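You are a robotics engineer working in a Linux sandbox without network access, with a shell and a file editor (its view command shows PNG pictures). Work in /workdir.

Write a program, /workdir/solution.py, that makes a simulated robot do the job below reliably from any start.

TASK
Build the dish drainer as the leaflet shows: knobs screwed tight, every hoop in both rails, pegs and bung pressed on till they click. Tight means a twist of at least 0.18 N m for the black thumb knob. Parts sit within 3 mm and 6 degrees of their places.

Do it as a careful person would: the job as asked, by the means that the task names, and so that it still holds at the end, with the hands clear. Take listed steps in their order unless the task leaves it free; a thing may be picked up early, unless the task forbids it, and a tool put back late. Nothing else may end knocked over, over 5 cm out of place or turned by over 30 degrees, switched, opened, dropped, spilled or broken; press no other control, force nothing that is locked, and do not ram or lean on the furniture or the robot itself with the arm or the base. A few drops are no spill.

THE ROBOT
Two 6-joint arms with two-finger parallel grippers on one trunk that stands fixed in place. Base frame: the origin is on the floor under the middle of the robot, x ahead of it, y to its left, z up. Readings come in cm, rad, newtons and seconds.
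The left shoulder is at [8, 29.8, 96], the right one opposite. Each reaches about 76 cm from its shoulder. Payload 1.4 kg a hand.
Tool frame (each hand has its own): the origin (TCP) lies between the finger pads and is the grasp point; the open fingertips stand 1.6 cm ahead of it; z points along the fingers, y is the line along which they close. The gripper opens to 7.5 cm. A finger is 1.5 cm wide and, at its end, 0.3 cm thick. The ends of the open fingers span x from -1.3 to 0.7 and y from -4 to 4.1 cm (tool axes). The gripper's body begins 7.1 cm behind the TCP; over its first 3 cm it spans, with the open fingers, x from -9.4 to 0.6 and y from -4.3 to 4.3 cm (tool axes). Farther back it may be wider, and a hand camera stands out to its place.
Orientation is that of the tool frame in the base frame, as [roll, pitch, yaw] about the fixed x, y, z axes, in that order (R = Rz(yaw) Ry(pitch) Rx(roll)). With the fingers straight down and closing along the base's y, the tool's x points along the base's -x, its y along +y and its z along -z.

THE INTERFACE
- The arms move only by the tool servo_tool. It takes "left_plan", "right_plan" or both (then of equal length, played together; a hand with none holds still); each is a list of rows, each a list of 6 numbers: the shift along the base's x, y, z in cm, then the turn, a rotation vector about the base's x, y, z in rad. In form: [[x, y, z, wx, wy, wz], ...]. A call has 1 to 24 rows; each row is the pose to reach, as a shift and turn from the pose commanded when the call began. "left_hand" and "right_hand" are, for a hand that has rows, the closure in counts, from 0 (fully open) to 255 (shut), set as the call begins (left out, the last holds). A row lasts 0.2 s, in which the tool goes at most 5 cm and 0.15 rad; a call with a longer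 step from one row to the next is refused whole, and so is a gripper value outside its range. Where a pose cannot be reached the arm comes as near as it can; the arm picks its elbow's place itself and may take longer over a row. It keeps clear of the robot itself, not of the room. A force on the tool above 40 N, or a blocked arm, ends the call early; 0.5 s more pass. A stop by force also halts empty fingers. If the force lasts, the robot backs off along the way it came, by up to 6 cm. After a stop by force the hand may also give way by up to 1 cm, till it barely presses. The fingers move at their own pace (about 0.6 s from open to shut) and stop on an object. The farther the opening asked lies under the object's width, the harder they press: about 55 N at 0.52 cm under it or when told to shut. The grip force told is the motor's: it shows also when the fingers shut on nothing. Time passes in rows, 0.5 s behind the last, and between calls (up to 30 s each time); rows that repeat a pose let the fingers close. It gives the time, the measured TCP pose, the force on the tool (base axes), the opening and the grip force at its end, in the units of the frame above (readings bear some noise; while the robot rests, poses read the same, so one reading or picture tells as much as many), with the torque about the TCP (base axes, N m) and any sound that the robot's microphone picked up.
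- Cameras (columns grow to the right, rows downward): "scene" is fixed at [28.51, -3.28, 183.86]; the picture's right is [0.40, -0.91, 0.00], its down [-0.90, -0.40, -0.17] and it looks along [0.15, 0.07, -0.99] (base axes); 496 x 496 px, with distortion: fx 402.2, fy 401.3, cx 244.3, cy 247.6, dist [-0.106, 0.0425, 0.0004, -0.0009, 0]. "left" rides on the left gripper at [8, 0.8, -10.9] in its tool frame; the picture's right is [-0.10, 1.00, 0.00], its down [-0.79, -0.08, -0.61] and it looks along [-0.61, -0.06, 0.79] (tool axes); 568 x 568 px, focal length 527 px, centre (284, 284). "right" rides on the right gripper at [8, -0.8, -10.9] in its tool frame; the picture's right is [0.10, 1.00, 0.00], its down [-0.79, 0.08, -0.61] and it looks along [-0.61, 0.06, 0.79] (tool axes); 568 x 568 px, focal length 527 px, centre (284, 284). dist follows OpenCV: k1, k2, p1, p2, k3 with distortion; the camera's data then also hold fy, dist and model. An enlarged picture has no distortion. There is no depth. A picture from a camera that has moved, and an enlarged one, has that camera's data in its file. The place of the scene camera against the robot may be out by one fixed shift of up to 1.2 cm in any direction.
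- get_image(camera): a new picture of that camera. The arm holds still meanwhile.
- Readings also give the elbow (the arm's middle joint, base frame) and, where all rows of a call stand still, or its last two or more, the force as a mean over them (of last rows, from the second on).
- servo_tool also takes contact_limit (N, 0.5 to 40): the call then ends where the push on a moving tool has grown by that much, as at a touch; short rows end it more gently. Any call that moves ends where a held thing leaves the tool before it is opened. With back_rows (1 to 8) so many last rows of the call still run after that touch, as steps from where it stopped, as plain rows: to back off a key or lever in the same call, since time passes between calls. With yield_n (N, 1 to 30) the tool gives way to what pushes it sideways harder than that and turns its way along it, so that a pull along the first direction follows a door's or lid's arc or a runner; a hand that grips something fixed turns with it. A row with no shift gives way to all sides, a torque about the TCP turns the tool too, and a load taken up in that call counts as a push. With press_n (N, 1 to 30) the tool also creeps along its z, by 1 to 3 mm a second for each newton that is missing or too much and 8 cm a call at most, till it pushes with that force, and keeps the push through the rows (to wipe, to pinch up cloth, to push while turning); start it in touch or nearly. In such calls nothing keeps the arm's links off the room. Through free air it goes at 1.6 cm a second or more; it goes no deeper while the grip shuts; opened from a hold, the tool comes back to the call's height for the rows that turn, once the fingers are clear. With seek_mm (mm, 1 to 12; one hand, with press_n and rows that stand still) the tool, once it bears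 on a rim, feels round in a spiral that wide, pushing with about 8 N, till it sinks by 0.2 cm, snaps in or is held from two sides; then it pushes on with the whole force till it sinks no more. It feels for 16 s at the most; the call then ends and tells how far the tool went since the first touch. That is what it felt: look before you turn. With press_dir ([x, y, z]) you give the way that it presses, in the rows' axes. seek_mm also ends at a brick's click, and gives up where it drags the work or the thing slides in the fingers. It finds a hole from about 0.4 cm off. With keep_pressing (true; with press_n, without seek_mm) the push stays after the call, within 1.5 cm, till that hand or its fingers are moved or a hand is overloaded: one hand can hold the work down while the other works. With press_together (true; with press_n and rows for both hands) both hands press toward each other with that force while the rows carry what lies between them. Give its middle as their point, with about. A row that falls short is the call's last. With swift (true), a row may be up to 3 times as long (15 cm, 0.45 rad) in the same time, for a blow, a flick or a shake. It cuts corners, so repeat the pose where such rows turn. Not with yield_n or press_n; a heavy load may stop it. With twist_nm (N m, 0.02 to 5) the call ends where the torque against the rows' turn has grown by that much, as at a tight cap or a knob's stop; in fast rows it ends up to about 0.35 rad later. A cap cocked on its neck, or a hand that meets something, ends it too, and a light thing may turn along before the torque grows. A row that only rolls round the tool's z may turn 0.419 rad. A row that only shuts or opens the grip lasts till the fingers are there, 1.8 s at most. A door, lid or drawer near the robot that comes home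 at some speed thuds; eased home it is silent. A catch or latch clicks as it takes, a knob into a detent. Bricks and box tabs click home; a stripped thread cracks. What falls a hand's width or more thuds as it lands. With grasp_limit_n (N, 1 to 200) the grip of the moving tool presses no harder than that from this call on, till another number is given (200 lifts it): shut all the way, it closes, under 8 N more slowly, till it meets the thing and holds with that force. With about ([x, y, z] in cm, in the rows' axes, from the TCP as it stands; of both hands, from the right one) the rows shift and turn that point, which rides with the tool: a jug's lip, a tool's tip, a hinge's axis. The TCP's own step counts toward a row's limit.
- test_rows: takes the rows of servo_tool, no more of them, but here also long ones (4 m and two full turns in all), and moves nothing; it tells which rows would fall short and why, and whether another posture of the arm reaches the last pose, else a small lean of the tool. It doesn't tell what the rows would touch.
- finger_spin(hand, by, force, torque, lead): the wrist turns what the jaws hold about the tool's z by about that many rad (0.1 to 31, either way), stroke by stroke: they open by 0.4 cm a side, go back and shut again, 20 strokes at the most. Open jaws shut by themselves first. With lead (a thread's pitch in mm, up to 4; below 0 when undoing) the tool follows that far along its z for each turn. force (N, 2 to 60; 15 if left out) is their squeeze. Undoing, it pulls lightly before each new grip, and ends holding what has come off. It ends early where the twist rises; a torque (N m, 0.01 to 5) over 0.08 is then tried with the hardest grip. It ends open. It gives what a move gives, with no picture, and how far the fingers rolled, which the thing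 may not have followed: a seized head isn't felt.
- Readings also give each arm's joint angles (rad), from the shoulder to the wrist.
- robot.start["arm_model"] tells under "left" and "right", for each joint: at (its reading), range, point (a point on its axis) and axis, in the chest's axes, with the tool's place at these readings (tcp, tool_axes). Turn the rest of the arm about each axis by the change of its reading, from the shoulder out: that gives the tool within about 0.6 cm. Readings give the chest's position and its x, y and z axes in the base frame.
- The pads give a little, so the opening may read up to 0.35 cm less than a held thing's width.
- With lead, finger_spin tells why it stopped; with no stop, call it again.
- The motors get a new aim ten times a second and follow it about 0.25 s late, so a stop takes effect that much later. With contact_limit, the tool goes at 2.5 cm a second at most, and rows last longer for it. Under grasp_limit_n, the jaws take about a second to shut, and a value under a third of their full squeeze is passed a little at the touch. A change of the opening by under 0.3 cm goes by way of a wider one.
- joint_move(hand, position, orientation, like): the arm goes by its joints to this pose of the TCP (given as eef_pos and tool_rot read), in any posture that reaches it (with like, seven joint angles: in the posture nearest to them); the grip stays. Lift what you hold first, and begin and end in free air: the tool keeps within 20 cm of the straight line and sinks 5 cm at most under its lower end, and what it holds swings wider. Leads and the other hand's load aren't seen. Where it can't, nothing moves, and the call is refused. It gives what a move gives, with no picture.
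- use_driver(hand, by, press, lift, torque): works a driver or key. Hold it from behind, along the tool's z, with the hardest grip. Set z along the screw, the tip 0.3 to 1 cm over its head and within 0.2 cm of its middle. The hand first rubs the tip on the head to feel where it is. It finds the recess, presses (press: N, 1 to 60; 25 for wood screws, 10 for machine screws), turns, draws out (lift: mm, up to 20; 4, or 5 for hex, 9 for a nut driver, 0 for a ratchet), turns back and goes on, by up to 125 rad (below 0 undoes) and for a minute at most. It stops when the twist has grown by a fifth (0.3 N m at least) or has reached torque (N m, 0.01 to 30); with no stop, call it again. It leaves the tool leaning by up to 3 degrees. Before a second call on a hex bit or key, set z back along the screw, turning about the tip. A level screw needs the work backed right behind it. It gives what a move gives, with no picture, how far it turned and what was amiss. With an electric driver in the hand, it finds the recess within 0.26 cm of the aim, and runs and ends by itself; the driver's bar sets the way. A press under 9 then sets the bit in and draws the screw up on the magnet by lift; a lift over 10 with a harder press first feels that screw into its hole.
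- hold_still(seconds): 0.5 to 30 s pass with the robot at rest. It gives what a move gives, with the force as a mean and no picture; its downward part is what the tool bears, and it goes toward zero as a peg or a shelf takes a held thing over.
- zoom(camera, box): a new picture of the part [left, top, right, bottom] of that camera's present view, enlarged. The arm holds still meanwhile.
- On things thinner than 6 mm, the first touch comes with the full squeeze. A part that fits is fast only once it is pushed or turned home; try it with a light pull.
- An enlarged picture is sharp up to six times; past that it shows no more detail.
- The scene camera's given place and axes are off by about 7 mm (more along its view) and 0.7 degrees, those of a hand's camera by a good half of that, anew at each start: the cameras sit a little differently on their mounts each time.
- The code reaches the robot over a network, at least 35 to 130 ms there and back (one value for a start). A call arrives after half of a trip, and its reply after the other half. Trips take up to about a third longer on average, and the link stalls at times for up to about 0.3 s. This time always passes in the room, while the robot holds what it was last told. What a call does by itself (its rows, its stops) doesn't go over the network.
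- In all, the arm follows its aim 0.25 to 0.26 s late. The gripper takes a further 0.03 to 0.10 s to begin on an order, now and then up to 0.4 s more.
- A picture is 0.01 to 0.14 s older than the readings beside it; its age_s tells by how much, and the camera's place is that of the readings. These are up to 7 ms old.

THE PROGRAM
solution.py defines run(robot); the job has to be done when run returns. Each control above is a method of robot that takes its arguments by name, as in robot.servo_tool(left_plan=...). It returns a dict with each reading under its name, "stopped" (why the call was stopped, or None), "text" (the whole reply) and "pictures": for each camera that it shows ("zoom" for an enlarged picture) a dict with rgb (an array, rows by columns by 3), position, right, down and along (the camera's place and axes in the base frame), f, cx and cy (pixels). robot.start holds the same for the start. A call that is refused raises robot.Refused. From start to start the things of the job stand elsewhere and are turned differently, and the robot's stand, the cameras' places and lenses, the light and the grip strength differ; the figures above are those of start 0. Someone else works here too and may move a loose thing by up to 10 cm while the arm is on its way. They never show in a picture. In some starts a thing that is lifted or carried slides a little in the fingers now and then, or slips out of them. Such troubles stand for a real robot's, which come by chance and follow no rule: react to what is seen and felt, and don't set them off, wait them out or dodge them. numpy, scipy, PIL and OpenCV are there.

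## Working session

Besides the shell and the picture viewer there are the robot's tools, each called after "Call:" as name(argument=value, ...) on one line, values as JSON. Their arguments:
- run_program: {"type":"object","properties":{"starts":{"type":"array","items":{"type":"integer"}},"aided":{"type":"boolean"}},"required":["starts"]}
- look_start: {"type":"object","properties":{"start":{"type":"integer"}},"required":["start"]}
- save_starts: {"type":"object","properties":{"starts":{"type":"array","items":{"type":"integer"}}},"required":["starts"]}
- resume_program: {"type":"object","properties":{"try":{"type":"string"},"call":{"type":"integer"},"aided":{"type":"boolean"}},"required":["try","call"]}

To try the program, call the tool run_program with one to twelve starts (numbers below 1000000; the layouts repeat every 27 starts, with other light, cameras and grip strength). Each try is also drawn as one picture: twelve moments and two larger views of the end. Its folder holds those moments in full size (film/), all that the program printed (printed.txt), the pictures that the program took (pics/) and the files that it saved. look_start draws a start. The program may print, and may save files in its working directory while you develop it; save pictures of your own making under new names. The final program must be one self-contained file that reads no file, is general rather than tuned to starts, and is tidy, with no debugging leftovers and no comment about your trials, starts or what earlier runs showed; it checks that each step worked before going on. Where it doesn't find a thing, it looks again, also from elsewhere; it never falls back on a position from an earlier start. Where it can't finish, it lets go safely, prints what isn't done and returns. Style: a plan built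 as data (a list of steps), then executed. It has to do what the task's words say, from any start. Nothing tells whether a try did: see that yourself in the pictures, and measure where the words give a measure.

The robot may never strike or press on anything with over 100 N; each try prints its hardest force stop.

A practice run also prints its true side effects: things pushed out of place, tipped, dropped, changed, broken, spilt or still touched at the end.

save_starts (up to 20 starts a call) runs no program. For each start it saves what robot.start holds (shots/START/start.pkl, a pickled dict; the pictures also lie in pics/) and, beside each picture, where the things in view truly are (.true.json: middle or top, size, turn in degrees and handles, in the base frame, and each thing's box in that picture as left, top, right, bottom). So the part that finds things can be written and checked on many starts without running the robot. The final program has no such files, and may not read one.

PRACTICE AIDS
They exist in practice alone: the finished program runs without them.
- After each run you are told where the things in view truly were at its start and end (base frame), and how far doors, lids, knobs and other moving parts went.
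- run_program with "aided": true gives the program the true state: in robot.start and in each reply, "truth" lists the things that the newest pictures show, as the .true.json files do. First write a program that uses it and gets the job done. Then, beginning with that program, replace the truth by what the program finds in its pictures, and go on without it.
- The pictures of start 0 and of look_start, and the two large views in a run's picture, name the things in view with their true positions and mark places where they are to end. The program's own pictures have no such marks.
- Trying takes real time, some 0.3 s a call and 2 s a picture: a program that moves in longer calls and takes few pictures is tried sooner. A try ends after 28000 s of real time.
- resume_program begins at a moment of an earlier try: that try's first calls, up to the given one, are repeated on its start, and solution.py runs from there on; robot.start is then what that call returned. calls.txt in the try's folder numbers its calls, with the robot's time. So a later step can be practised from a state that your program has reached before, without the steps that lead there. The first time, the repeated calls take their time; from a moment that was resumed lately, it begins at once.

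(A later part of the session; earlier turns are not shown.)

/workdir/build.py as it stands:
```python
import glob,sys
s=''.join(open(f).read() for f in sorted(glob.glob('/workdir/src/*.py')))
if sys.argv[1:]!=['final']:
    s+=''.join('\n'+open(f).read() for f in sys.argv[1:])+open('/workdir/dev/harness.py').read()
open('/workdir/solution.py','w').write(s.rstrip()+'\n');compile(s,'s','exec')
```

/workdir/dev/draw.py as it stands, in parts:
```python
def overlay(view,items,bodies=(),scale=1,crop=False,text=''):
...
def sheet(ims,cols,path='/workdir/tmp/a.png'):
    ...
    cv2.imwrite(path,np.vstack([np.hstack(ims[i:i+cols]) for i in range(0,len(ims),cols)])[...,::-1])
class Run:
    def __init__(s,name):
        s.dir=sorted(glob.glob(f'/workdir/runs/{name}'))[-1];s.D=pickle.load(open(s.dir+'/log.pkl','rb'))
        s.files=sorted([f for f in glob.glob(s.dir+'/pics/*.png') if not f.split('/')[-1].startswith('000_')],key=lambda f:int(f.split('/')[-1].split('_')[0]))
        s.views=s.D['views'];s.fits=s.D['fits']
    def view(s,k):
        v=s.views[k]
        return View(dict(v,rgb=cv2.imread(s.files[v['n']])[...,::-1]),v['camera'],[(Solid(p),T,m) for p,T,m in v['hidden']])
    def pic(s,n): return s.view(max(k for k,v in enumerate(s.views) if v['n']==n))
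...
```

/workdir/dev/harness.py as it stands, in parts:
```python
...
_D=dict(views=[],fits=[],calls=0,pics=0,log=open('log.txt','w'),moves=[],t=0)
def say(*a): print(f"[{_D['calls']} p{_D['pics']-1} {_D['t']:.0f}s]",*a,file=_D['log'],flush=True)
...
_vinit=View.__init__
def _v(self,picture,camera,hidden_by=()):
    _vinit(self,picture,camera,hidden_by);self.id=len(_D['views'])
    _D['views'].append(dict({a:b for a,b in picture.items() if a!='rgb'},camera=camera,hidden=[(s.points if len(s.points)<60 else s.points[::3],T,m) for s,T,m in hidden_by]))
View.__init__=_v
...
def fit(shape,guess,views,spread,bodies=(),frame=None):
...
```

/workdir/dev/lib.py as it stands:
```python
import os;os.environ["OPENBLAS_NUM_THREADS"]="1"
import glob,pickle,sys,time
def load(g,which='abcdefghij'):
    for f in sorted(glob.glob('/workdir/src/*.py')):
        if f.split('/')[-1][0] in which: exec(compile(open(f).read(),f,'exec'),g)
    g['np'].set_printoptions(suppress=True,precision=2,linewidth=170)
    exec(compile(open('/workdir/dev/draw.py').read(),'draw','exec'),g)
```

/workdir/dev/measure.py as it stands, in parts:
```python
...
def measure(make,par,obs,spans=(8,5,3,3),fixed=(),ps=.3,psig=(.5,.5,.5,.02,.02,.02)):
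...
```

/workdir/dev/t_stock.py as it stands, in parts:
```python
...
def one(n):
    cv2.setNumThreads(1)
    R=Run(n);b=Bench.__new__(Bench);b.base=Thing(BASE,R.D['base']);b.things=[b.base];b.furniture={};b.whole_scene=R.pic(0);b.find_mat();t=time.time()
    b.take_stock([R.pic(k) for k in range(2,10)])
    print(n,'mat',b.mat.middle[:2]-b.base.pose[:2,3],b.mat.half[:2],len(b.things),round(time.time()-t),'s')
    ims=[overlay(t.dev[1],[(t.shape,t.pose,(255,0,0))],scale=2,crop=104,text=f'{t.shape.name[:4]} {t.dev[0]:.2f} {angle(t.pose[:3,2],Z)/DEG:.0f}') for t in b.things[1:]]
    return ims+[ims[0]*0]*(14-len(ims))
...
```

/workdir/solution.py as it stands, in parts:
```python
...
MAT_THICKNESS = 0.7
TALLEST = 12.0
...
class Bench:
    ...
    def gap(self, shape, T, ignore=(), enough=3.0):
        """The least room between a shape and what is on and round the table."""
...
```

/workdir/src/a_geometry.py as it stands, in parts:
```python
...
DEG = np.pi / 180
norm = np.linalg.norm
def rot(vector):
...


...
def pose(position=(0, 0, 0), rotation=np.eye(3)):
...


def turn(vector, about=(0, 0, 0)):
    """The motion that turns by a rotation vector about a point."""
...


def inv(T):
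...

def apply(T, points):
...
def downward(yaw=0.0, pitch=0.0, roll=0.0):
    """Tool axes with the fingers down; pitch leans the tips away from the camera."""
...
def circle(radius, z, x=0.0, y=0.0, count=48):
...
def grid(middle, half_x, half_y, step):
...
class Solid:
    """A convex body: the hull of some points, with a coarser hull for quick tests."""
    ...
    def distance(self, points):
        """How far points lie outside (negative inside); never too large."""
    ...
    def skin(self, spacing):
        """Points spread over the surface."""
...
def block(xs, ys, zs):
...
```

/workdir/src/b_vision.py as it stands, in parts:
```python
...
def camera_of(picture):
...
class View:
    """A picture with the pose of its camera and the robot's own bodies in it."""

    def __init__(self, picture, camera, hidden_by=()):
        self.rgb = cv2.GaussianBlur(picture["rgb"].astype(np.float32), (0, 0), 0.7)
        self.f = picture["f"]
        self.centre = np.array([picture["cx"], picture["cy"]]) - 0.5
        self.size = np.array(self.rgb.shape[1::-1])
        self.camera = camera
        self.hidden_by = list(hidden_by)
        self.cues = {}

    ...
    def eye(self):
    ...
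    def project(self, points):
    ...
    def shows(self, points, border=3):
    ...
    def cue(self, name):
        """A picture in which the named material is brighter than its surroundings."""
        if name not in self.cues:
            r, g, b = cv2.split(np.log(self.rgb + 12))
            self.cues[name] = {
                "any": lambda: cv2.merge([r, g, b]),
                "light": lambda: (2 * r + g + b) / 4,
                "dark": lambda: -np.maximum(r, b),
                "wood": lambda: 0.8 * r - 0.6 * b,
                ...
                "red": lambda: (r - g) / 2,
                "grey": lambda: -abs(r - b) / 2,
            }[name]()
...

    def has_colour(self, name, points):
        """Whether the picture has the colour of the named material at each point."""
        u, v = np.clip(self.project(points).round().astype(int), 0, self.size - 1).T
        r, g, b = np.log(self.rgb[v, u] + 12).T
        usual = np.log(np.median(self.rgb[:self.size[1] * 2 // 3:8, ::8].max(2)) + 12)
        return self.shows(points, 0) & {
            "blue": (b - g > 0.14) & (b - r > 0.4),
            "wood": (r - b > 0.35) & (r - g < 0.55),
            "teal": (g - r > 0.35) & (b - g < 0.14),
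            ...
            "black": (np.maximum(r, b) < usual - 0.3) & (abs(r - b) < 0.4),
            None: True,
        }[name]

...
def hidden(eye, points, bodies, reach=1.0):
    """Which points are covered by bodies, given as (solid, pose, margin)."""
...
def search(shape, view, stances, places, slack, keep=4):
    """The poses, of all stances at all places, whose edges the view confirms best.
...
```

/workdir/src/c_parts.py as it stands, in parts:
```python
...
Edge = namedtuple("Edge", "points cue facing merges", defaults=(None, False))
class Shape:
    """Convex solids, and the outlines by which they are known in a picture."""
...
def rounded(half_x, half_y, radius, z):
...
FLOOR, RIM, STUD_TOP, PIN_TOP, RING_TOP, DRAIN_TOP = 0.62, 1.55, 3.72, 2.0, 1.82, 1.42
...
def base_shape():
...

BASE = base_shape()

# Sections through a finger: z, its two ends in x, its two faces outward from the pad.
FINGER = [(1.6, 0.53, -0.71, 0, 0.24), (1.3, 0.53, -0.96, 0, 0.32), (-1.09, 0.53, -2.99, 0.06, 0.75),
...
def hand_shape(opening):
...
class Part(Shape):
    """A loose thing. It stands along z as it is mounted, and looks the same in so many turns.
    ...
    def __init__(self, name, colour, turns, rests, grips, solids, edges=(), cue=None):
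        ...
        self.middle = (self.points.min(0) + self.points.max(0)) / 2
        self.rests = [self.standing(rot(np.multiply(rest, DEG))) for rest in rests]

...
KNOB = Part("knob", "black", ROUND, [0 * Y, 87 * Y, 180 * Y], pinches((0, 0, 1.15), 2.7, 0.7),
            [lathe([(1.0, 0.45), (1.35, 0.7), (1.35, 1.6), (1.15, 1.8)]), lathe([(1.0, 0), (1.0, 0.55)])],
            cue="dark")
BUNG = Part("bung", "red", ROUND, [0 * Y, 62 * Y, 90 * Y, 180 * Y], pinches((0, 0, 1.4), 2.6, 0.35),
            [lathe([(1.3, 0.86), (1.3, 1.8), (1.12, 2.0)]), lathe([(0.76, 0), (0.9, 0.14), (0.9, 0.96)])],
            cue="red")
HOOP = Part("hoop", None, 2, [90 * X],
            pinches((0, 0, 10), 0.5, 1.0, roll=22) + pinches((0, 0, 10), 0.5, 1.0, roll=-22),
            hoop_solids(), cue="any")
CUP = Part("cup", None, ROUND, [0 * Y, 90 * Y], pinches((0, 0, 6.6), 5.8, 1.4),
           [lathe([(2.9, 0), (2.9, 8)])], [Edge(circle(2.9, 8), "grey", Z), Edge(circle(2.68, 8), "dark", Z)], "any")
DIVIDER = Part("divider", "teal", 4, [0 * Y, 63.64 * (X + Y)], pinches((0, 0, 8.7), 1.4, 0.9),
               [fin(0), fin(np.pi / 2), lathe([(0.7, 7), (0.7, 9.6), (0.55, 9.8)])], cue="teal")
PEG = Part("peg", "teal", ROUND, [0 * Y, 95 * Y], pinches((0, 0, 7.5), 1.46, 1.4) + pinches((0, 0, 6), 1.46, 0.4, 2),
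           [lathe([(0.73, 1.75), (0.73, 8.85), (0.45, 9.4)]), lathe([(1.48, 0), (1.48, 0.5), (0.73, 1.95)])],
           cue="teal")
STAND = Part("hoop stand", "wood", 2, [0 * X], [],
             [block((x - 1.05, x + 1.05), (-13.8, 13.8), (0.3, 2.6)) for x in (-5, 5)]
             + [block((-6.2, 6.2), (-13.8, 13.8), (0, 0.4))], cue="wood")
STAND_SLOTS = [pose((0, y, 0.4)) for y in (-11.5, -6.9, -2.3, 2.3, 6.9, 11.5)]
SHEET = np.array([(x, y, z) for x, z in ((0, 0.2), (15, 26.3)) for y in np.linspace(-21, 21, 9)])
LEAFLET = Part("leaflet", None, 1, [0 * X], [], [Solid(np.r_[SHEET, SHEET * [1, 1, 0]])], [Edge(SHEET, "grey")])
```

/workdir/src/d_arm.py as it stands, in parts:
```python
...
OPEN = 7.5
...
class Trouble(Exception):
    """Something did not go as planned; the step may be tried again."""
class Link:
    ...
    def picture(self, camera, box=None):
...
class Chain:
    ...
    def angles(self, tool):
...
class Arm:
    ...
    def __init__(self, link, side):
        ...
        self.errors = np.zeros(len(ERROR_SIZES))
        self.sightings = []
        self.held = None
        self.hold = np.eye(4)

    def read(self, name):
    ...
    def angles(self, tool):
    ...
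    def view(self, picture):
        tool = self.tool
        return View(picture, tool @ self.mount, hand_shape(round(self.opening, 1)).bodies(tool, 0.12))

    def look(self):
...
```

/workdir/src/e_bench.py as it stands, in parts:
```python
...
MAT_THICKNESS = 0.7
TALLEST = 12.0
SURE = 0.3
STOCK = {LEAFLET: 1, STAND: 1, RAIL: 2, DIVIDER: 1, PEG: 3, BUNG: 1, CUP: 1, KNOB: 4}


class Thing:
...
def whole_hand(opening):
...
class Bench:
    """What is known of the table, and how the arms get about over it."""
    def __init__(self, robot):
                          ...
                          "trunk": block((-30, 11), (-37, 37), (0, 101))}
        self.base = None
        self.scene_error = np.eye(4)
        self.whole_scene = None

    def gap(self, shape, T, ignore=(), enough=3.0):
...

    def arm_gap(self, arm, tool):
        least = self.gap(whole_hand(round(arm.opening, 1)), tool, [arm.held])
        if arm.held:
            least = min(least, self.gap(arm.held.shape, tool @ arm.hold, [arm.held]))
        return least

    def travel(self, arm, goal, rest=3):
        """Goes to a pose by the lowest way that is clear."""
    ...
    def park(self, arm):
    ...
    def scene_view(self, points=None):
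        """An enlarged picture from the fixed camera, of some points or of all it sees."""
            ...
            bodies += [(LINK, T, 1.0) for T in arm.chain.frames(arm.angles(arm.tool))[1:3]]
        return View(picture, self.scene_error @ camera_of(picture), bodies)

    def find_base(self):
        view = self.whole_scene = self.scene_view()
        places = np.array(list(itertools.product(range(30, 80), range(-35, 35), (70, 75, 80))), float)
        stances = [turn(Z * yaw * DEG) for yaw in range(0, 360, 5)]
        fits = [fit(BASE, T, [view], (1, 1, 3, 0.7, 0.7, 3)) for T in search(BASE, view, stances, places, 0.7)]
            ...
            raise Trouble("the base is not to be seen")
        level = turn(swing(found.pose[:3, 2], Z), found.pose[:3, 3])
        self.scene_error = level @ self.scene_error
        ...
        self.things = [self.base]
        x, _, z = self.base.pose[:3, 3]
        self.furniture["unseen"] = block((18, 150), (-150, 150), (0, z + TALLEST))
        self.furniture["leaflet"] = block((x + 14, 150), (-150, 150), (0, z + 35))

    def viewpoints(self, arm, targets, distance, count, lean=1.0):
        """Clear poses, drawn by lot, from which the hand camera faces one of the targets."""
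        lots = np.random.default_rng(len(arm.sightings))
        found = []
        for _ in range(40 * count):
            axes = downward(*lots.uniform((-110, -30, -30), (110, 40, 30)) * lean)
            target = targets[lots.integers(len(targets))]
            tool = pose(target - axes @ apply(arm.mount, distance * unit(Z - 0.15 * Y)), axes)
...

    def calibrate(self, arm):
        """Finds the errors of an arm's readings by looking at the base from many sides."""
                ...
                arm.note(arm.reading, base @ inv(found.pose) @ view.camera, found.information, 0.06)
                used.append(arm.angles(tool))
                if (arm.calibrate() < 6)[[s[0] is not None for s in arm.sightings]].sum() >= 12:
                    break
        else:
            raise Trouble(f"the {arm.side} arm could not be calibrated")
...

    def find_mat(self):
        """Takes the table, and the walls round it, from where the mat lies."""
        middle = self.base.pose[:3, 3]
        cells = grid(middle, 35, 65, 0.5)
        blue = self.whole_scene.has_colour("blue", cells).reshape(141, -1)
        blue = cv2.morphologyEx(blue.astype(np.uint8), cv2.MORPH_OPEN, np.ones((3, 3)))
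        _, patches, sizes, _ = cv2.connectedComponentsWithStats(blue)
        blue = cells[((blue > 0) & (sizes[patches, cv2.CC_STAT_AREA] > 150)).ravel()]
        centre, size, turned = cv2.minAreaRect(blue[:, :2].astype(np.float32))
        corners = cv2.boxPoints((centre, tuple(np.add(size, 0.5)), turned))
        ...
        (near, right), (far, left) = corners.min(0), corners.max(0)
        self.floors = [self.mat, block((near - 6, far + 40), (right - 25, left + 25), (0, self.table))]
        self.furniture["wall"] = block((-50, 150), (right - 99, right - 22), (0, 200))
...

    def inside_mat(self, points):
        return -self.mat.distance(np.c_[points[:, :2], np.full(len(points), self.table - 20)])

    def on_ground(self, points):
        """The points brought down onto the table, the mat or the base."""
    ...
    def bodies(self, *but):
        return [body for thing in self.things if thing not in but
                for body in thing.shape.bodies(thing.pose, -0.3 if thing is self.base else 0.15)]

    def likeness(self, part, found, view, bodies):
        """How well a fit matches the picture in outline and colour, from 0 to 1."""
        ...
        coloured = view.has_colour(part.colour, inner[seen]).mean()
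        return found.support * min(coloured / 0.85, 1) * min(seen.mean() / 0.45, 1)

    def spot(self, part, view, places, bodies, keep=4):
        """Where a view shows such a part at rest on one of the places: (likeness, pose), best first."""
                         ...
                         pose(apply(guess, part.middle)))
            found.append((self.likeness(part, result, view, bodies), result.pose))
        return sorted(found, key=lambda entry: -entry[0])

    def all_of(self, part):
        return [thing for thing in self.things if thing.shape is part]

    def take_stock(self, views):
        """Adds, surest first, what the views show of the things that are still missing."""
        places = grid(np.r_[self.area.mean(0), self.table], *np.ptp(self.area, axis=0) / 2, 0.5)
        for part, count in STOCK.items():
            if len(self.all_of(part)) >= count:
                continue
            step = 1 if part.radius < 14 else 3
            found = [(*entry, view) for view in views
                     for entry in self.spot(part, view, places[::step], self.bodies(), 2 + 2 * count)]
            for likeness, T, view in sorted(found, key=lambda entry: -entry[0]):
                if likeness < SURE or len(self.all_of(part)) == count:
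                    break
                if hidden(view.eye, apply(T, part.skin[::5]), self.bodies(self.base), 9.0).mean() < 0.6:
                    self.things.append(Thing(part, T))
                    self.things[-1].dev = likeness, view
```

View /workdir/tmp/a.png

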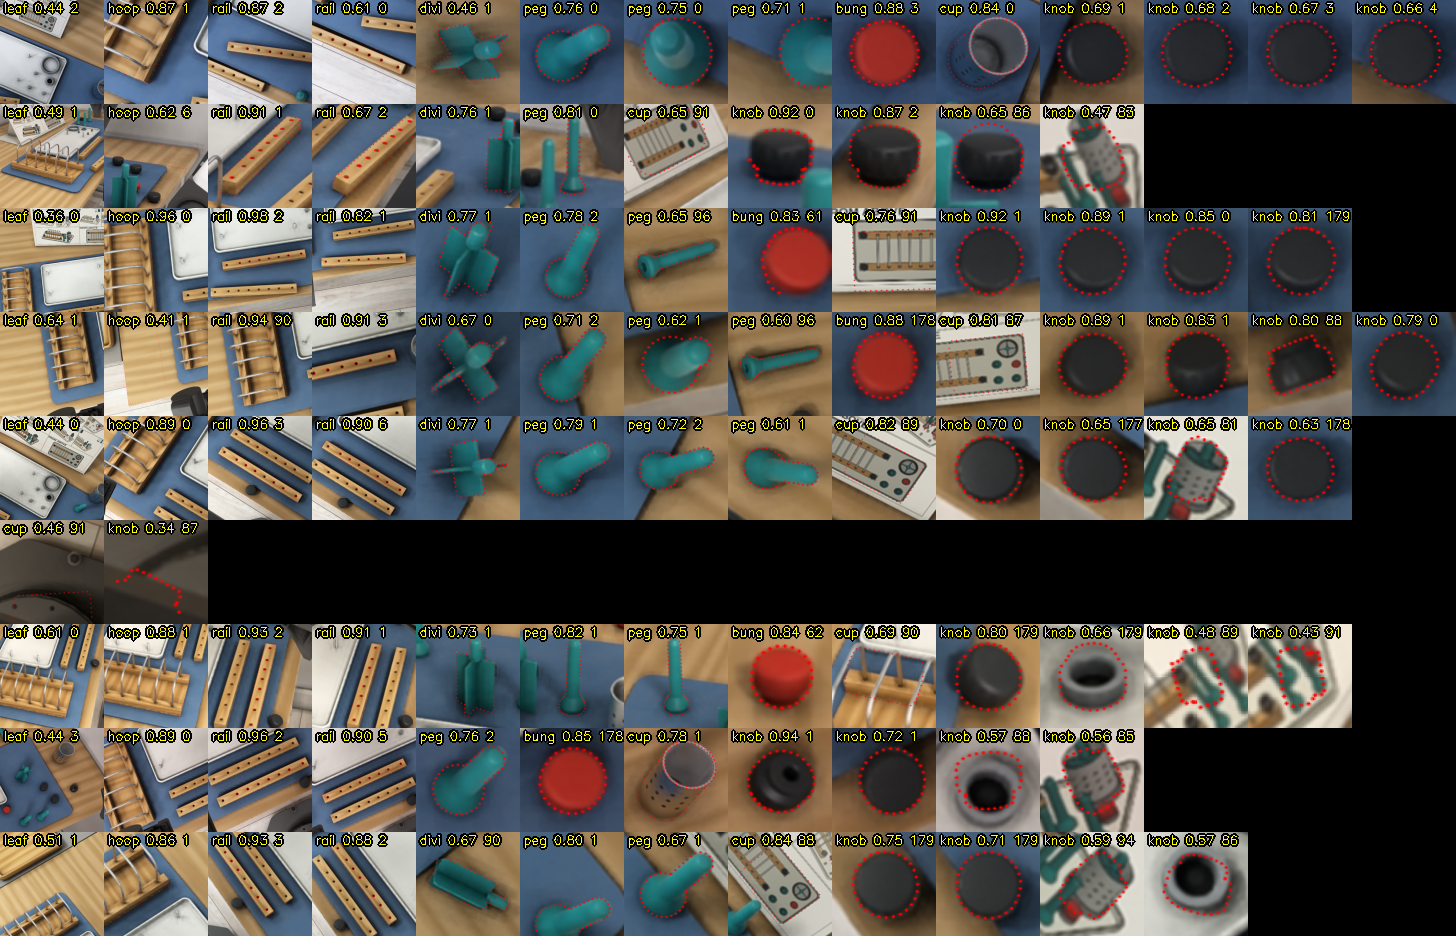

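```bash
cd /workdir && cat > dev/ed.py <<'E'
def ed(f,*pairs):
    import glob
    p=glob.glob(f'/workdir/src/{f}_*.py')[0] if len(f)==1 else '/workdir/'+f;s=open(p).read()
    for a,b in zip(pairs[::2],pairs[1::2]):
        if isinstance(a,tuple):
            i=s.index(a[0]);j=s.index(a[1],i+1) if a[1] else len(s);s=s[:i]+b+s[j:]
        else:
            assert s.count(a)==1,(s.count(a),a);s=s.replace(a,b)
    open(p,'w').write(s)
E
cd dev; python - <<'E'
from ed import ed
ed('b','''camera, hidden_by=()):
        self.rgb = cv2.GaussianBlur(picture["rgb"].astype(np.float32), (0, 0), 0.7)''','''camera, hidden_by=(), balance=1.0):
        self.rgb = cv2.GaussianBlur((picture["rgb"] * balance).astype(np.float32), (0, 0), 0.7)''',
'''    def has_colour(''','''    def colours(self, points):
        u, v = np.clip(self.project(points).round().astype(int), 0, self.size - 1).T
        return self.rgb[v, u]

    def whitening(self, points):
        """The gains that take the colour cast out of points that are known to be white."""
        seen = self.shows(points) & ~hidden(self.eye, points, self.hidden_by)
        white = np.median(self.colours(points[seen]), axis=0) if seen.any() else np.ones(3)
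        return white.mean() / white

    def has_colour(''',
'''        u, v = np.clip(self.project(points).round().astype(int), 0, self.size - 1).T
        r, g, b = np.log(self.rgb[v, u] + 12).T''','''        r, g, b = np.log(self.colours(points) + 12).T''',
'''            None: True''','''            "white": (g > usual - 0.6) & (abs(r - b) < 0.25),
            None: True''')
ed('harness.py'.join(['dev/','']),'camera,hidden_by=()):\n    _vinit(self,picture,camera,hidden_by)','camera,hidden_by=(),balance=1.):\n    _vinit(self,picture,camera,hidden_by,balance)','camera=camera,','camera=camera,balance=balance,')
ed('dev/draw.py',"in v['hidden']])","in v['hidden']],v.get('balance',s.balance))","class Run:","class Run:\n    balance=1.")
ed('c','Part("leaflet", None','Part("leaflet", "white"','BASE = base_shape()\n','BASE = base_shape()\nWHITE_FLOOR = grid(np.array([0, 4, FLOOR]), 7, 12, 1.0)\n')
ed('d','.bodies(tool, 0.12))','.bodies(tool, 0.12), self.balance)','        self.sightings = []\n','        self.sightings = []\n        self.balance = np.ones(3)\n')
ed('e','camera_of(picture), bodies)','camera_of(picture), bodies, self.scene_balance)','        self.whole_scene = None\n','        self.scene_balance = np.ones(3)\n        self.whole_scene = None\n',
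'        level = turn(swing','        self.scene_balance = self.scene_balance * view.whitening(apply(found.pose, WHITE_FLOOR))\n        level = turn(swing',
'        x, _, z = self.base.pose[:3, 3]\n','        self.whole_scene = self.scene_view()\n        x, _, z = self.base.pose[:3, 3]\n',
'                used.append(arm.angles(tool))\n','                used.append(arm.angles(tool))\n                if first:\n                    arm.balance = arm.balance * view.whitening(apply(found.pose, WHITE_FLOOR))\n',
('        blue = cv2.morphologyEx(','        centre, size'),'''        blue = cv2.morphologyEx(blue.astype(np.uint8), cv2.MORPH_OPEN, np.ones((3, 3)))
        patches = cv2.connectedComponents(cv2.dilate(blue, np.ones((9, 9))))[1] * blue
        blue = cells[patches.ravel() == np.bincount(patches[patches > 0]).argmax()]
''',
'''        blue = self.whole_scene.has_colour("blue", cells).reshape(141, -1)
''','''        view = self.whole_scene
        blue = (view.has_colour("blue", cells) & ~hidden(view.eye, cells, view.hidden_by)).reshape(141, -1)
''',
'''    def inside_mat(''','''    def find_leaflet(self):
        view = self.whole_scene
        behind = np.r_[self.mat.points[:, 0].max() + 9, self.mat.middle[1], self.table]
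        stances = [turn(Z * yaw * DEG) for yaw in range(-30, 31, 3)]
        fits = [fit(LEAFLET, T, [view], (1, 1, 0.3, 0.3, 0.3, 2))
                for T in search(LEAFLET, view, stances, grid(behind, 10, 40, 1.0), 0.8)]
        found = max(fits, key=lambda found: found.support)
        if found.support > 0.4:
            self.furniture["leaflet"] = Solid(apply(found.pose, LEAFLET.solids[0].points))

    def inside_mat(''',
'''        return [body for thing in self.things if thing not in but
                for body in thing.shape.bodies(thing.pose, -0.3 if thing is self.base else 0.15)]
''','''        return [(self.furniture["leaflet"], np.eye(4), 0.5)] + [
            body for thing in self.things if thing not in but
            for body in thing.shape.bodies(thing.pose, -0.15 if thing is self.base else 0.15)]
''',
'min(seen.mean() / 0.45, 1)','min(seen.mean() / 0.45, 0.8 + 0.2 * seen.mean())',
'''            found.append((self.likeness(part, result, view, bodies), result.pose))''','''            usual = 1.0 if guess[2] @ part.rests[0][2, [0, 1, 2, 3]] * 0 + guess[2, :3] @ part.rests[0][2, :3] > 0.9 else 0.9
            found.append((usual * self.likeness(part, result, view, bodies), result.pose))'''.replace('guess[2] @ part.rests[0][2, [0, 1, 2, 3]] * 0 + ',''),
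('    def take_stock',None),'''    def take_stock(self, views):
        """Adds, surest first, what the views show of the things that are still missing."""
        places = grid(np.r_[self.area.mean(0), self.table], *np.ptp(self.area, axis=0) / 2, 0.5)
        for part, count in STOCK.items():
            if len(self.all_of(part)) >= count:
                continue
            bodies = self.bodies() + [(Solid(thing.shape.skin * [1, 1, 0.5]), thing.pose, 0.3)
                                      for thing in [self.base, *self.all_of(STAND)]]
            found = [(*entry, view) for view in views for entry in self.spot(part, view, places, bodies, 3 + 3 * count)]
            for likeness, T, view in sorted(found, key=lambda entry: -entry[0]):
                if likeness < SURE or len(self.all_of(part)) == count:
                    break
                if hidden(view.eye, apply(T, part.skin[::5]), self.bodies(self.base), 9.0).mean() < 0.6:
                    self.things.append(Thing(part, T))
                    self.things[-1].dev = likeness, view
                    if part is STAND:
                        self.things += [Thing(HOOP, T @ slot) for slot in STAND_SLOTS]


''','LEAFLET: 1, ','','SURE = 0.3','SURE = 0.4')
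ed('c','Part("leaflet", "white", 1, [0 * X], [], [Solid','Shape([Solid')
ed('b','''            "white": (g > usual - 0.6) & (abs(r - b) < 0.25),\n''','')
ed('dev/t_stock.py',"b.whole_scene=R.pic(0);b.find_mat();","R.balance=R.pic(1).whitening(apply(b.base.pose,WHITE_FLOOR));b.whole_scene=R.pic(0);b.whole_scene.camera=R.pic(2).camera;b.find_mat();b.find_leaflet();","for t in b.things[1:]]","for t in b.things[1:] if t.shape is not HOOP]","len(b.things),","len(b.things),R.balance,b.furniture['leaflet'].middle[:2]-b.base.pose[:2,3],","(14-len","(13-len","[]),14)","[]),13)")
E
time python t_stock.py
```

```text
009_start0 mat [-6.   -0.25] [17.75 40.5 ] 20 [1.02 1.   0.98] [24.61  6.99] 24 s
010_start7 mat [-7.25  0.75] [19.  40.5] 19 [0.99 0.99 1.03] [23.38 -3.08] 23 s
010_start10 mat [-6.2   0.25] [18.1  40.78] 16 [0.97 0.99 1.05] [23.59 -6.01] 24 s
010_start16 mat [-5.99 -0.42] [17.86 40.95] 17 [0.99 0.99 1.02] [ 22.95 -12.69] 21 s
010_start2 mat [-5.5 -8. ] [18.75 32.75] 19 [1.   0.99 1.01] [25.77 -0.81] 23 s
010_start3 mat [-6.   -0.25] [17.75 40.5 ] 20 [0.99 0.99 1.03] [27.27  1.87] 23 s
010_start8 mat [ -5.75 -24.5 ] [17.5  16.25] 20 [0.92 0.98 1.12] [25.37 -5.23] 14 s
010_start11 mat [-6.25 -7.75] [17.5 33. ] 20 [0.96 1.01 1.04] [26.18 -6.7 ] 22 smultiprocessing.pool.RemoteTraceback: 
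"""
Traceback (most recent call last):
  File "/workdir/dev/t_stock.py", line 7, in one
    b.take_stock([R.pic(k) for k in range(2,10)])
    ~~~~~~~~~~~~^^^^^^^^^^^^^^^^^^^^^^^^^^^^^^^^^
  File "/workdir/src/e_bench.py", line 259, in take_stock
    bodies = self.bodies() + [(Solid(thing.shape.skin * [1, 1, 0.5]), thing.pose, 0.3)
             ~~~~~~~~~~~^^
  File "/workdir/src/e_bench.py", line 217, in bodies
    return [(self.furniture["leaflet"], np.eye(4), 0.5)] + [
             ~~~~~~~~~~~~~~^^^^^^^^^^^
KeyError: 'leaflet'
"""

The above exception was the direct cause of the following exception:

Traceback (most recent call last):
  File "/workdir/dev/t_stock.py", line 11, in <module>
    sheet(sum(Pool(2).map(one,['009_start0','009_start6']+[f'010_start{s}' for s in(2,3,7,8,10,11,16)],1),[]),13)
              ~~~~~~~~~~~^^^^^^^^^^^^^^^^^^^^^^^^^^^^^^^^^^^^^^^^^^^^^^^^^^^^^^^^^^^^^^^^^^^^^^^^^^^^^^^^
KeyError: 'leaflet'

real	1m33.310s
user	2m47.372s
sys	0m1.005s
```

View /workdir/tmp/a.png

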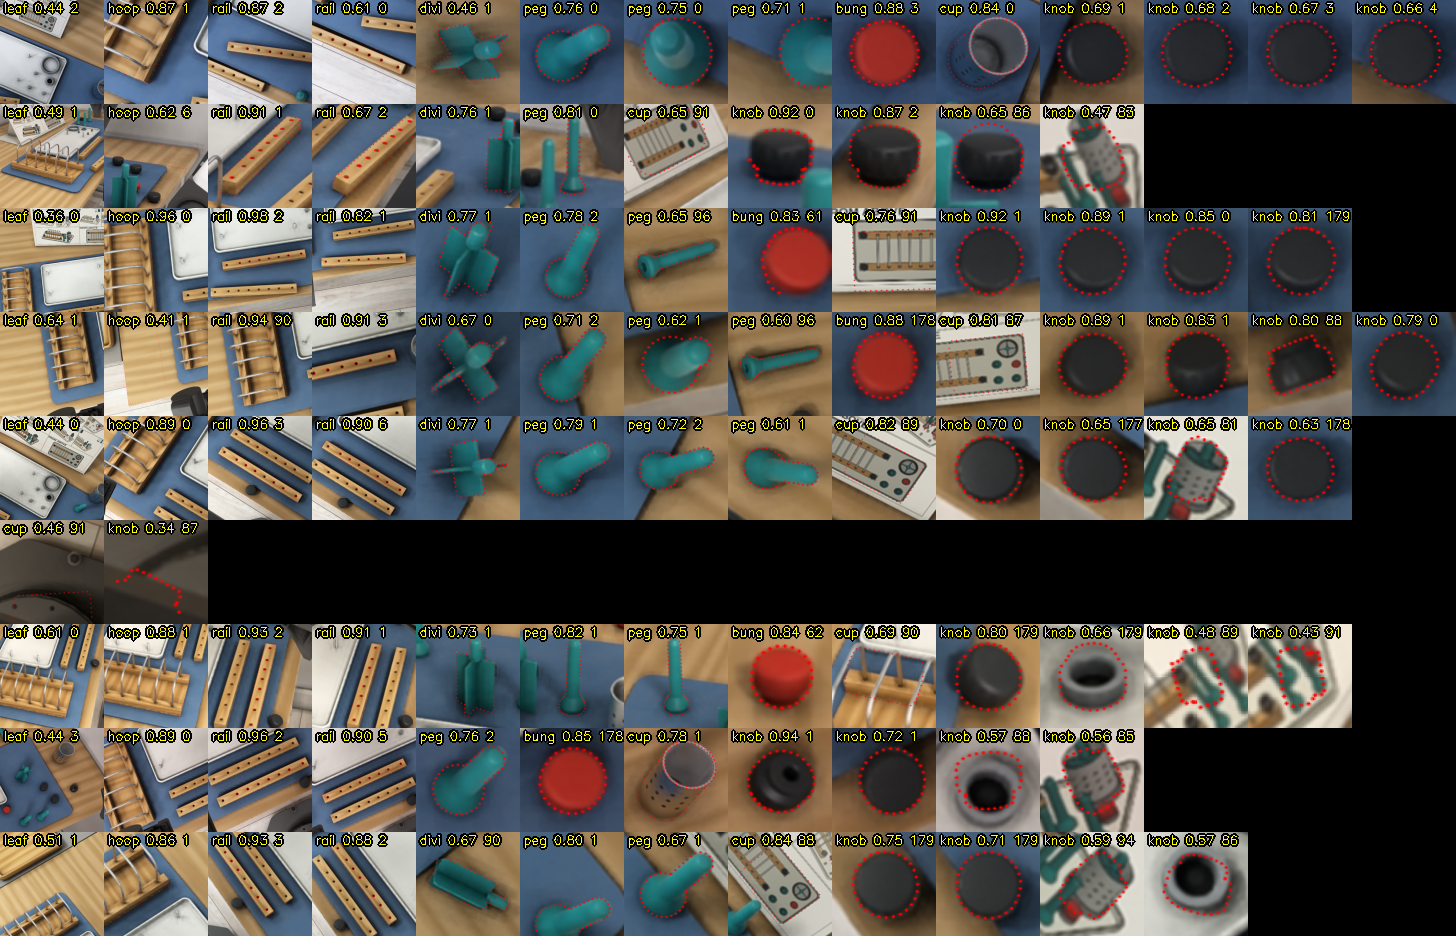

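```bash
cd /workdir/dev; python - <<'E'
from ed import ed
ed('b','''                "grey": lambda''','''                "blue": lambda: (b - r) / 2,
                "grey": lambda''','''            "blue": (b - g > 0.14) & (b - r > 0.4),\n''','')
ed('c','Edge(SHEET, "grey")])\n','Edge(SHEET, "light")])\nMAT = Shape([block((-17.5, 17.5), (-40.5, 40.5), (-40, 0))], [Edge(rounded(17.5, 40.5, 2.5, 0), "blue")])\n')
ed('e',('        middle = self.base.pose[:3, 3]\n        cells','        self.floors'),'''        base = self.base.pose
        found = self.find_fixture(MAT, grid(base[:3, 3], 20, 25, 1.0), base[:3, :3])
        if found.support < 0.4:
            raise Trouble("the mat is not to be seen")
        self.table = base[2, 3] - MAT_THICKNESS
        self.mat = Solid(apply(found.pose, MAT.solids[0].points))
        (near, right, _), (far, left, _) = self.mat.points.min(0), self.mat.points.max(0)
''',
'''    def find_mat(''','''    def find_fixture(self, shape, places, rotation=np.eye(3)):
        view = self.whole_scene
        stances = [pose(rotation=rot(Z * yaw * DEG) @ rotation) for yaw in range(-30, 31, 2)]
        fits = [fit(shape, T, [view], (1, 1, 1e-3, 1e-3, 1e-3, 2)) for T in search(shape, view, stances, places, 0.8)]
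        return max(fits, key=lambda found: found.support)

    def find_mat(''',
('        view = self.whole_scene\n        behind','        if found.support > 0.4:\n            self.furn'),'''        behind = np.r_[self.mat.points[:, 0].max() + 9, self.mat.middle[1], self.table]
        found = self.find_fixture(LEAFLET, grid(behind, 10, 40, 1.0))
''')
ed('dev/t_stock.py',"b.furniture={}","b.furniture={'leaflet':block((80,90),(0,1),(0,1))}","crop=104","crop=96")
E
python t_stock.py 2>&1 | tail -12
```

```text
    return self._map_async(func, iterable, mapstar, chunksize).get()
           ~~~~~~~~~~~~~~~~~~~~~~~~~~~~~~~~~~~~~~~~~~~~~~~~~~~~~~~^^
    raise self._value
Trouble: the mat is not to be seen
009_start0 mat [-5.41  0.33] [17.75 40.61] 20 [1.02 1.   0.98] [24.68  6.99] 20 s
010_start2 mat [-5.6   0.53] [18.56 40.95] 19 [1.   0.99 1.01] [25.82 -0.81] 22 s
010_start10 mat [-5.51  0.85] [17.9  40.67] 17 [0.97 0.99 1.05] [23.68 -6.14] 25 s
009_start6 mat [ -6.25 -19.96] [18.62 40.97] 19 [0.98 1.   1.03] [26.18 -5.47] 26 s
010_start3 mat [-5.95  0.29] [17.97 40.7 ] 20 [0.99 0.99 1.03] [27.38  1.86] 22 s
010_start16 mat [-5.78  0.31] [18.15 40.78] 17 [0.99 0.99 1.02] [ 23.19 -12.61] 21 s
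```

```bash
cd /workdir/dev; cat > t.py <<'E'
from lib import *
load(globals());exec(open('measure.py').read());obs=[]
for n in ['009_start0','009_start6']+[f'010_start{s}' for s in(2,3,8,10,11,16)]:
    R=Run(n);v=R.pic(0);v.camera=R.pic(2).camera;obs.append((v,R.D['base']@pose((-6.1,0,0))))
S,Ts=measure(lambda a,b,r:Shape([block((-1,1),(-1,1),(-3,-2))],[Edge(rounded(a,b,r,0),'blue')]),dict(a=17.5,b=40.5,r=2.5),obs,(6,4,3),psig=(1,1,.01,.001,.001,.02))
sheet([overlay(v,[(S,T,(255,0,0))],scale=2,crop=330) for (v,_),T in zip(obs,Ts)],4)
print([round(fit(MAT,T,[v],(1,1,1e-3,1e-3,1e-3,2)).support,2) for (v,_),T in zip(obs,Ts)],[round(fit(S,T,[v],(1,1,1e-3,1e-3,1e-3,2)).support,2) for (v,_),T in zip(obs,Ts)])
E
python t.py
```

```text
median 0.1647371323099378 653
a=18.077, b=41.120, r=2.516?
[np.float64(0.35), np.float64(0.4), np.float64(0.43), np.float64(0.42), np.float64(0.31), np.float64(0.51), np.float64(0.36), np.float64(0.4)] [np.float64(0.79), np.float64(0.72), np.float64(0.74), np.float64(0.84), np.float64(0.87), np.float64(0.9), np.float64(0.9), np.float64(0.85)]
```

```bash
cd /workdir/dev; sed -i 's/17\.5/18.1/g; s/40\.5/41.1/g' ../src/c_parts.py; python t_stock.py 2>&1 | tail -12
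```

```text
009_start6 mat [-6.18  0.63] [18.37 41.22] 18 [0.98 1.   1.03] [26.14 -5.42] 29 s
010_start3 mat [-6.08 -0.26] [18.17 41.13] 20 [0.99 0.99 1.03] [27.38  1.88] 22 s
010_start8 mat [-6.04 -0.33] [18.91 41.45] 20 [0.92 0.98 1.12] [25.44 -5.21] 22 s
010_start11 mat [-6.04  0.04] [18.33 41.2 ] 20 [0.96 1.01 1.04] [26.26 -6.79] 22 s
009_start0 mat [-6.01 -0.24] [18.2  41.14] 20 [1.02 1.   0.98] [24.68  7.02] 20 s
010_start2 mat [-6.12 -0.04] [18.76 41.39] 19 [1.   0.99 1.01] [25.81 -0.82] 22 s
010_start7 mat [-8.27  0.63] [18.2  41.14] 19 [0.99 0.99 1.03] [23.48 -3.12] 22 s
010_start10 mat [-6.05  0.24] [18.44 41.25] 16 [0.97 0.99 1.05] [23.69 -6.15] 25 s
010_start16 mat [-6.03 -0.09] [18.2  41.14] 17 [0.99 0.99 1.02] [ 23.21 -12.59] 20 s
```

View /workdir/tmp/a.png

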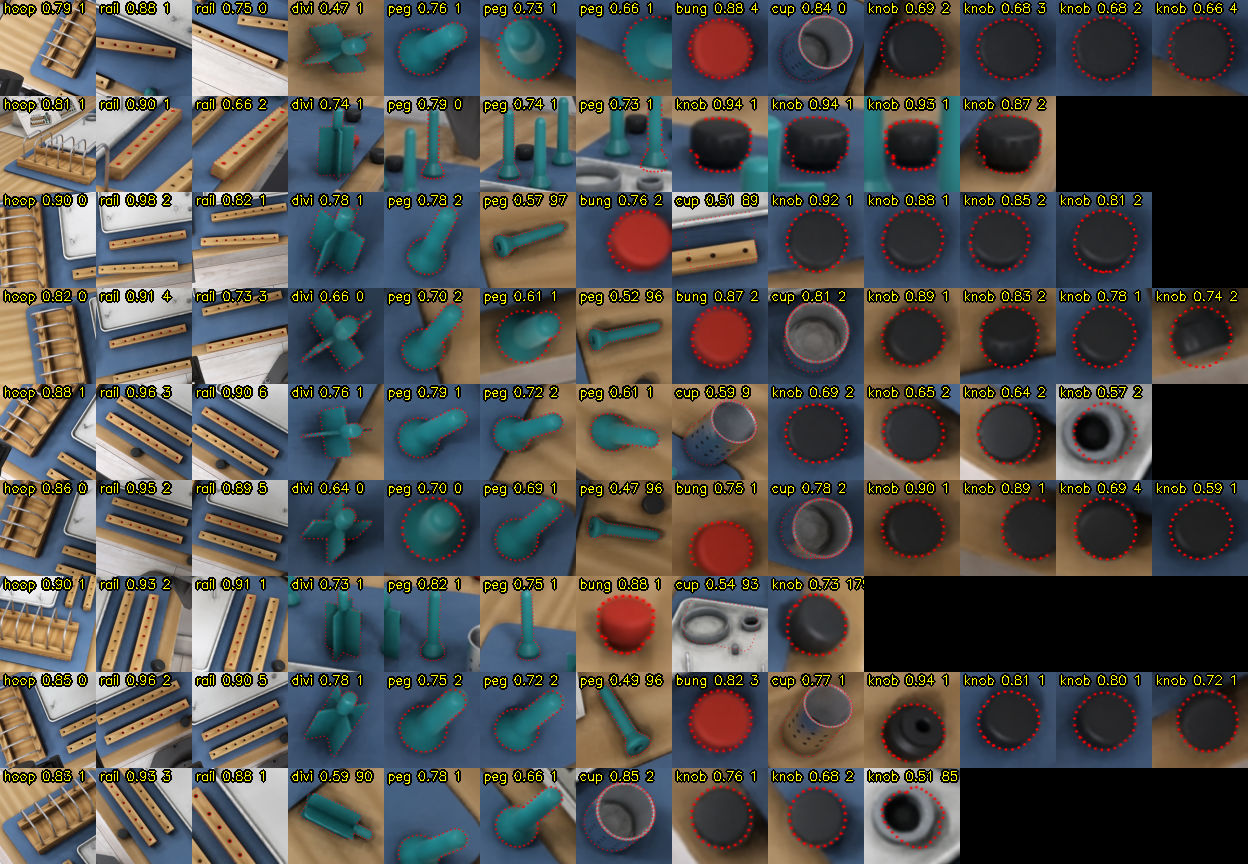

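```bash
cd /workdir/dev; python - <<'E'
from ed import ed
ed('e',('    def likeness(','    def all_of'),'''    def in_sight(self, view, points, bodies):
        return view.shows(points) & ~hidden(view.eye, points, view.hidden_by + bodies)

    def match(self, part, guess, view, bodies, slack):
        """Fits a part to a view; the likeness, from 0 to 1, counts outline and colour."""
        if self.in_sight(view, apply(guess, part.inner), bodies).mean() < 0.3:
            return Match(0.0, guess, view)
        lean = min(30 / part.radius, 8)
        found = fit(part, guess, [view], (slack, slack, min(slack, 0.3), lean, lean, lean), bodies,
                    pose(apply(guess, part.middle)))
        inner = apply(found.pose, part.inner)
        seen = self.in_sight(view, inner, bodies)
        coloured = view.has_colour(part.colour, inner)[seen].sum() / max(seen.sum(), 1)
        likeness = found.support * min(coloured / 0.85, 1) * min(seen.mean() / 0.45, 0.8 + 0.2 * seen.mean())
        usual = guess[2, :3] @ part.rests[0][2, :3] > 0.8
        return Match(likeness * (1.0 if usual else 0.95), found.pose, view)

    def spot(self, part, view, places, bodies, keep=4):
        """The best matches for a part at rest on one of the places."""
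        places = self.on_ground(places)
        places = places[((places[:, :2] > self.area[0]) & (places[:, :2] < self.area[1])).all(1)]
        middles = [places + apply(rest, part.middle) for rest in part.rests]
        places = places[np.any([view.has_colour(part.colour, middle) for middle in middles], axis=0)]
        places = places[self.in_sight(view, places + apply(part.rests[0], part.middle), bodies)]
        if not len(places):
            return []
        slack = 0.3 + part.radius / 80
        guesses = search(part, view, part.stances(2 * slack), places, slack, keep)
        return [self.match(part, guess, view, bodies, slack) for guess in guesses]

''',
('    def take_stock',None),'''    def missing(self):
        return [part for part, count in STOCK.items() if len(self.all_of(part)) < count]

    def vacant(self, part, T):
        """Whether a part could be there without passing through a known thing."""
        inner = apply(T, part.inner)
        inside = [solid.distance(apply(inv(at), inner)) < 0 for solid, at, _ in self.bodies()]
        return np.any(inside, axis=0).mean() < 0.15

    def take_stock(self, views, leads, bar):
        """Adds the missing things that the newest view and one from elsewhere agree on."""
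        places = grid(np.r_[self.area.mean(0), self.table], *np.ptp(self.area, axis=0) / 2, 0.5)

        def agreement(matches):
            best = max(matches)
            others = [m.likeness for m in matches if norm(m.view.eye - best.view.eye) > 8]
            return min(best.likeness, max(others, default=0) + 0.1)

        for part in STOCK:
            if part not in self.missing() or not (part is STAND or self.all_of(STAND) or part.radius < 11):
                continue
            bodies = self.bodies()
            for matches in leads[part]:
                matches.append(self.match(part, max(matches).pose, views[-1], bodies, 0.4))
            for new in self.spot(part, views[-1], places, bodies, 3 + 2 * STOCK[part]):
                if new.likeness > 0.4 and self.vacant(part, new.pose):
                    leads[part].append([new] + [self.match(part, new.pose, view, bodies, 0.4) for view in views[:-1]])
            for matches in sorted(leads[part], key=agreement, reverse=True):
                T = max(matches, key=lambda m: m.likeness - norm(m.view.eye - m.pose[:3, 3]) / 300).pose
                if agreement(matches) > bar and part in self.missing() and self.vacant(part, T):
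                    self.things.append(Thing(part, T))
                    if part is STAND:
                        self.things += [Thing(HOOP, T @ slot) for slot in STAND_SLOTS]

    def sweep(self, near):
        """Views of the table, first from the fixed camera, then by hand wherever least was seen."""
        cells = grid(np.r_[self.area.mean(0), self.table + 2], *np.ptp(self.area, axis=0) / 2, 3.0)
        cells = cells[self.furniture["leaflet"].distance(cells) > 0]
        if near is None:
            away = np.maximum(-self.inside_mat(cells), 0)
            tiles = grid(np.r_[self.mat.middle[:2] + [4, 0], self.table], 14, 42, 28)
        else:
            away = np.maximum(norm(cells[:, :2] - near[:2], axis=1) - 8, 0)
            tiles = [np.r_[near[:2], self.table]]
        weights = 1 / (1 + (away / 6) ** 2)
        for middle in tiles:
            yield self.scene_view(middle + circle(24, 3))
        while True:
            options = []
            for arm in self.arms:
                targets = self.lots.choice(cells, 40, p=weights / weights.sum())
                for tool in self.viewpoints(arm, targets, self.lots.uniform(32, 44), 12):
                    blank = View(self.link.robot.start["pictures"][arm.side], tool @ arm.mount, hand_shape(OPEN).bodies(tool, 0.6))
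                    shown = blank.shows(cells, 30) & self.in_sight(blank, cells, self.bodies())
                    options.append((shown * np.minimum(48 / norm(cells - blank.eye, axis=1), 1) ** 3, arm, tool))
            shown, arm, tool = max(options, key=lambda option: option[0] @ weights)
            weights = weights * (1 - 0.8 * shown)
            self.call_on(arm)
            self.travel(arm, tool)
            yield arm.look()

    def survey(self, near=None):
        """Looks round, from above all things, until nothing is missing."""
        self.call_on(None)
        self.furniture["unseen"] = block((18, 150), (-150, 150), (0, self.table + TALLEST))
        views, leads = [], {part: [] for part in STOCK}
        try:
            for view in itertools.islice(self.sweep(near), 30):
                views.append(view)
                self.take_stock(views, leads, max(0.74 - 0.012 * len(views), 0.45))
                view.cues.clear()
                if not self.missing():
                    return
        finally:
            del self.furniture["unseen"]
        raise Trouble(f"a {self.missing()[0].name} is not to be found")

    def call_on(self, arm):
        """Gets every other arm out of the way."""
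        for other in self.arms:
            if other is not arm:
                self.park(other)
                self.furniture.pop("idle hand", None)
        for other in self.arms:
            if arm not in (other, None):
                self.furniture["idle hand"] = Solid(apply(other.tool, whole_hand(OPEN).skin[::7]))


''','SURE = 0.4\n','','KNOB: 4}\n','''KNOB: 4, HOOP: 6}


class Match(namedtuple("Match", "likeness pose view")):
    def __gt__(self, other):
        return self.likeness > other.likeness
''','        lots = np.random.default_rng(len(arm.sightings))\n','','downward(*lots.','downward(*self.lots.','targets[lots.','targets[self.lots.','        self.base = None\n','        self.lots = np.random.default_rng(0)\n        self.floors = []\n        self.base = None\n',
'''        for other in self.arms:
            if other is not arm:
                self.park(other)
                self.furniture.pop("idle hand", None)
        for other in self.arms:
            if arm not in (other, None):
                self.furniture''','''        self.furniture.pop("idle hand", None)
        for other in self.arms:
            if other is not arm:
                self.park(other)
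            if arm not in (other, None):
                self.furniture''',
'''    def arm_gap(self, arm, tool):
        least = self.gap(whole_hand(round(arm.opening, 1)), tool, [arm.held])
        if arm.held:
            least = min(least, self.gap(arm.held.shape, tool @ arm.hold, [arm.held]))
        return least
''','''    def floor_gap(self, shape, T):
        skin = apply(T, shape.skin)
        return min([solid.distance(skin).min() for solid in self.floors], default=np.inf)

    def arm_gap(self, arm, tool):
        moving = [(whole_hand(round(arm.opening, 1)), tool)]
        if arm.held:
            moving.append((arm.held.shape, tool @ arm.hold))
        return min(min(self.gap(*each, [arm.held]), self.floor_gap(*each)) for each in moving)
''','TALLEST = 12.0','TALLEST = 11.5')
ed('c','        self.rests = [','        self.inner = np.vstack([0.75 * s.skin(s.radius / 3) + 0.25 * s.middle for s in solids])\n        self.rests = [')
E
cat > ../exp/x3.py <<'E'
def run(robot):
    b=Bench(robot)
    b.furniture["unseen"] = block((18, 150), (-150, 150), (0, 88))
    b.call_on(None)
    b.find_base();b.find_mat();b.find_leaflet()
    for a in b.arms:
        b.call_on(a);b.calibrate(a)
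    b.survey()
    _D['base']=b.base.pose;_D['things']=[(t.shape.name,t.pose) for t in b.things[1:]];_D['close']=[]
    say('surveyed');print('pics',_D['pics'])
    for t in [b.all_of(HOOP)[k] for k in(0,1,5)]+b.all_of(KNOB)[:3]+b.all_of(CUP)*2+b.all_of(DIVIDER)+b.all_of(PEG)[:1]+b.all_of(BUNG):
        a=b.arms[int(t.pose[1,3]<0)];b.call_on(a)
        for T in b.viewpoints(a,[apply(t.pose,t.shape.middle)],20+t.shape.radius*.6,3):
            b.travel(a,T);v=a.look();_D['close'].append((t.shape.name,t.pose,v.id))
    b.call_on(None)
E
cd ..; python build.py exp/x3.py
```

```text
(no output)
```

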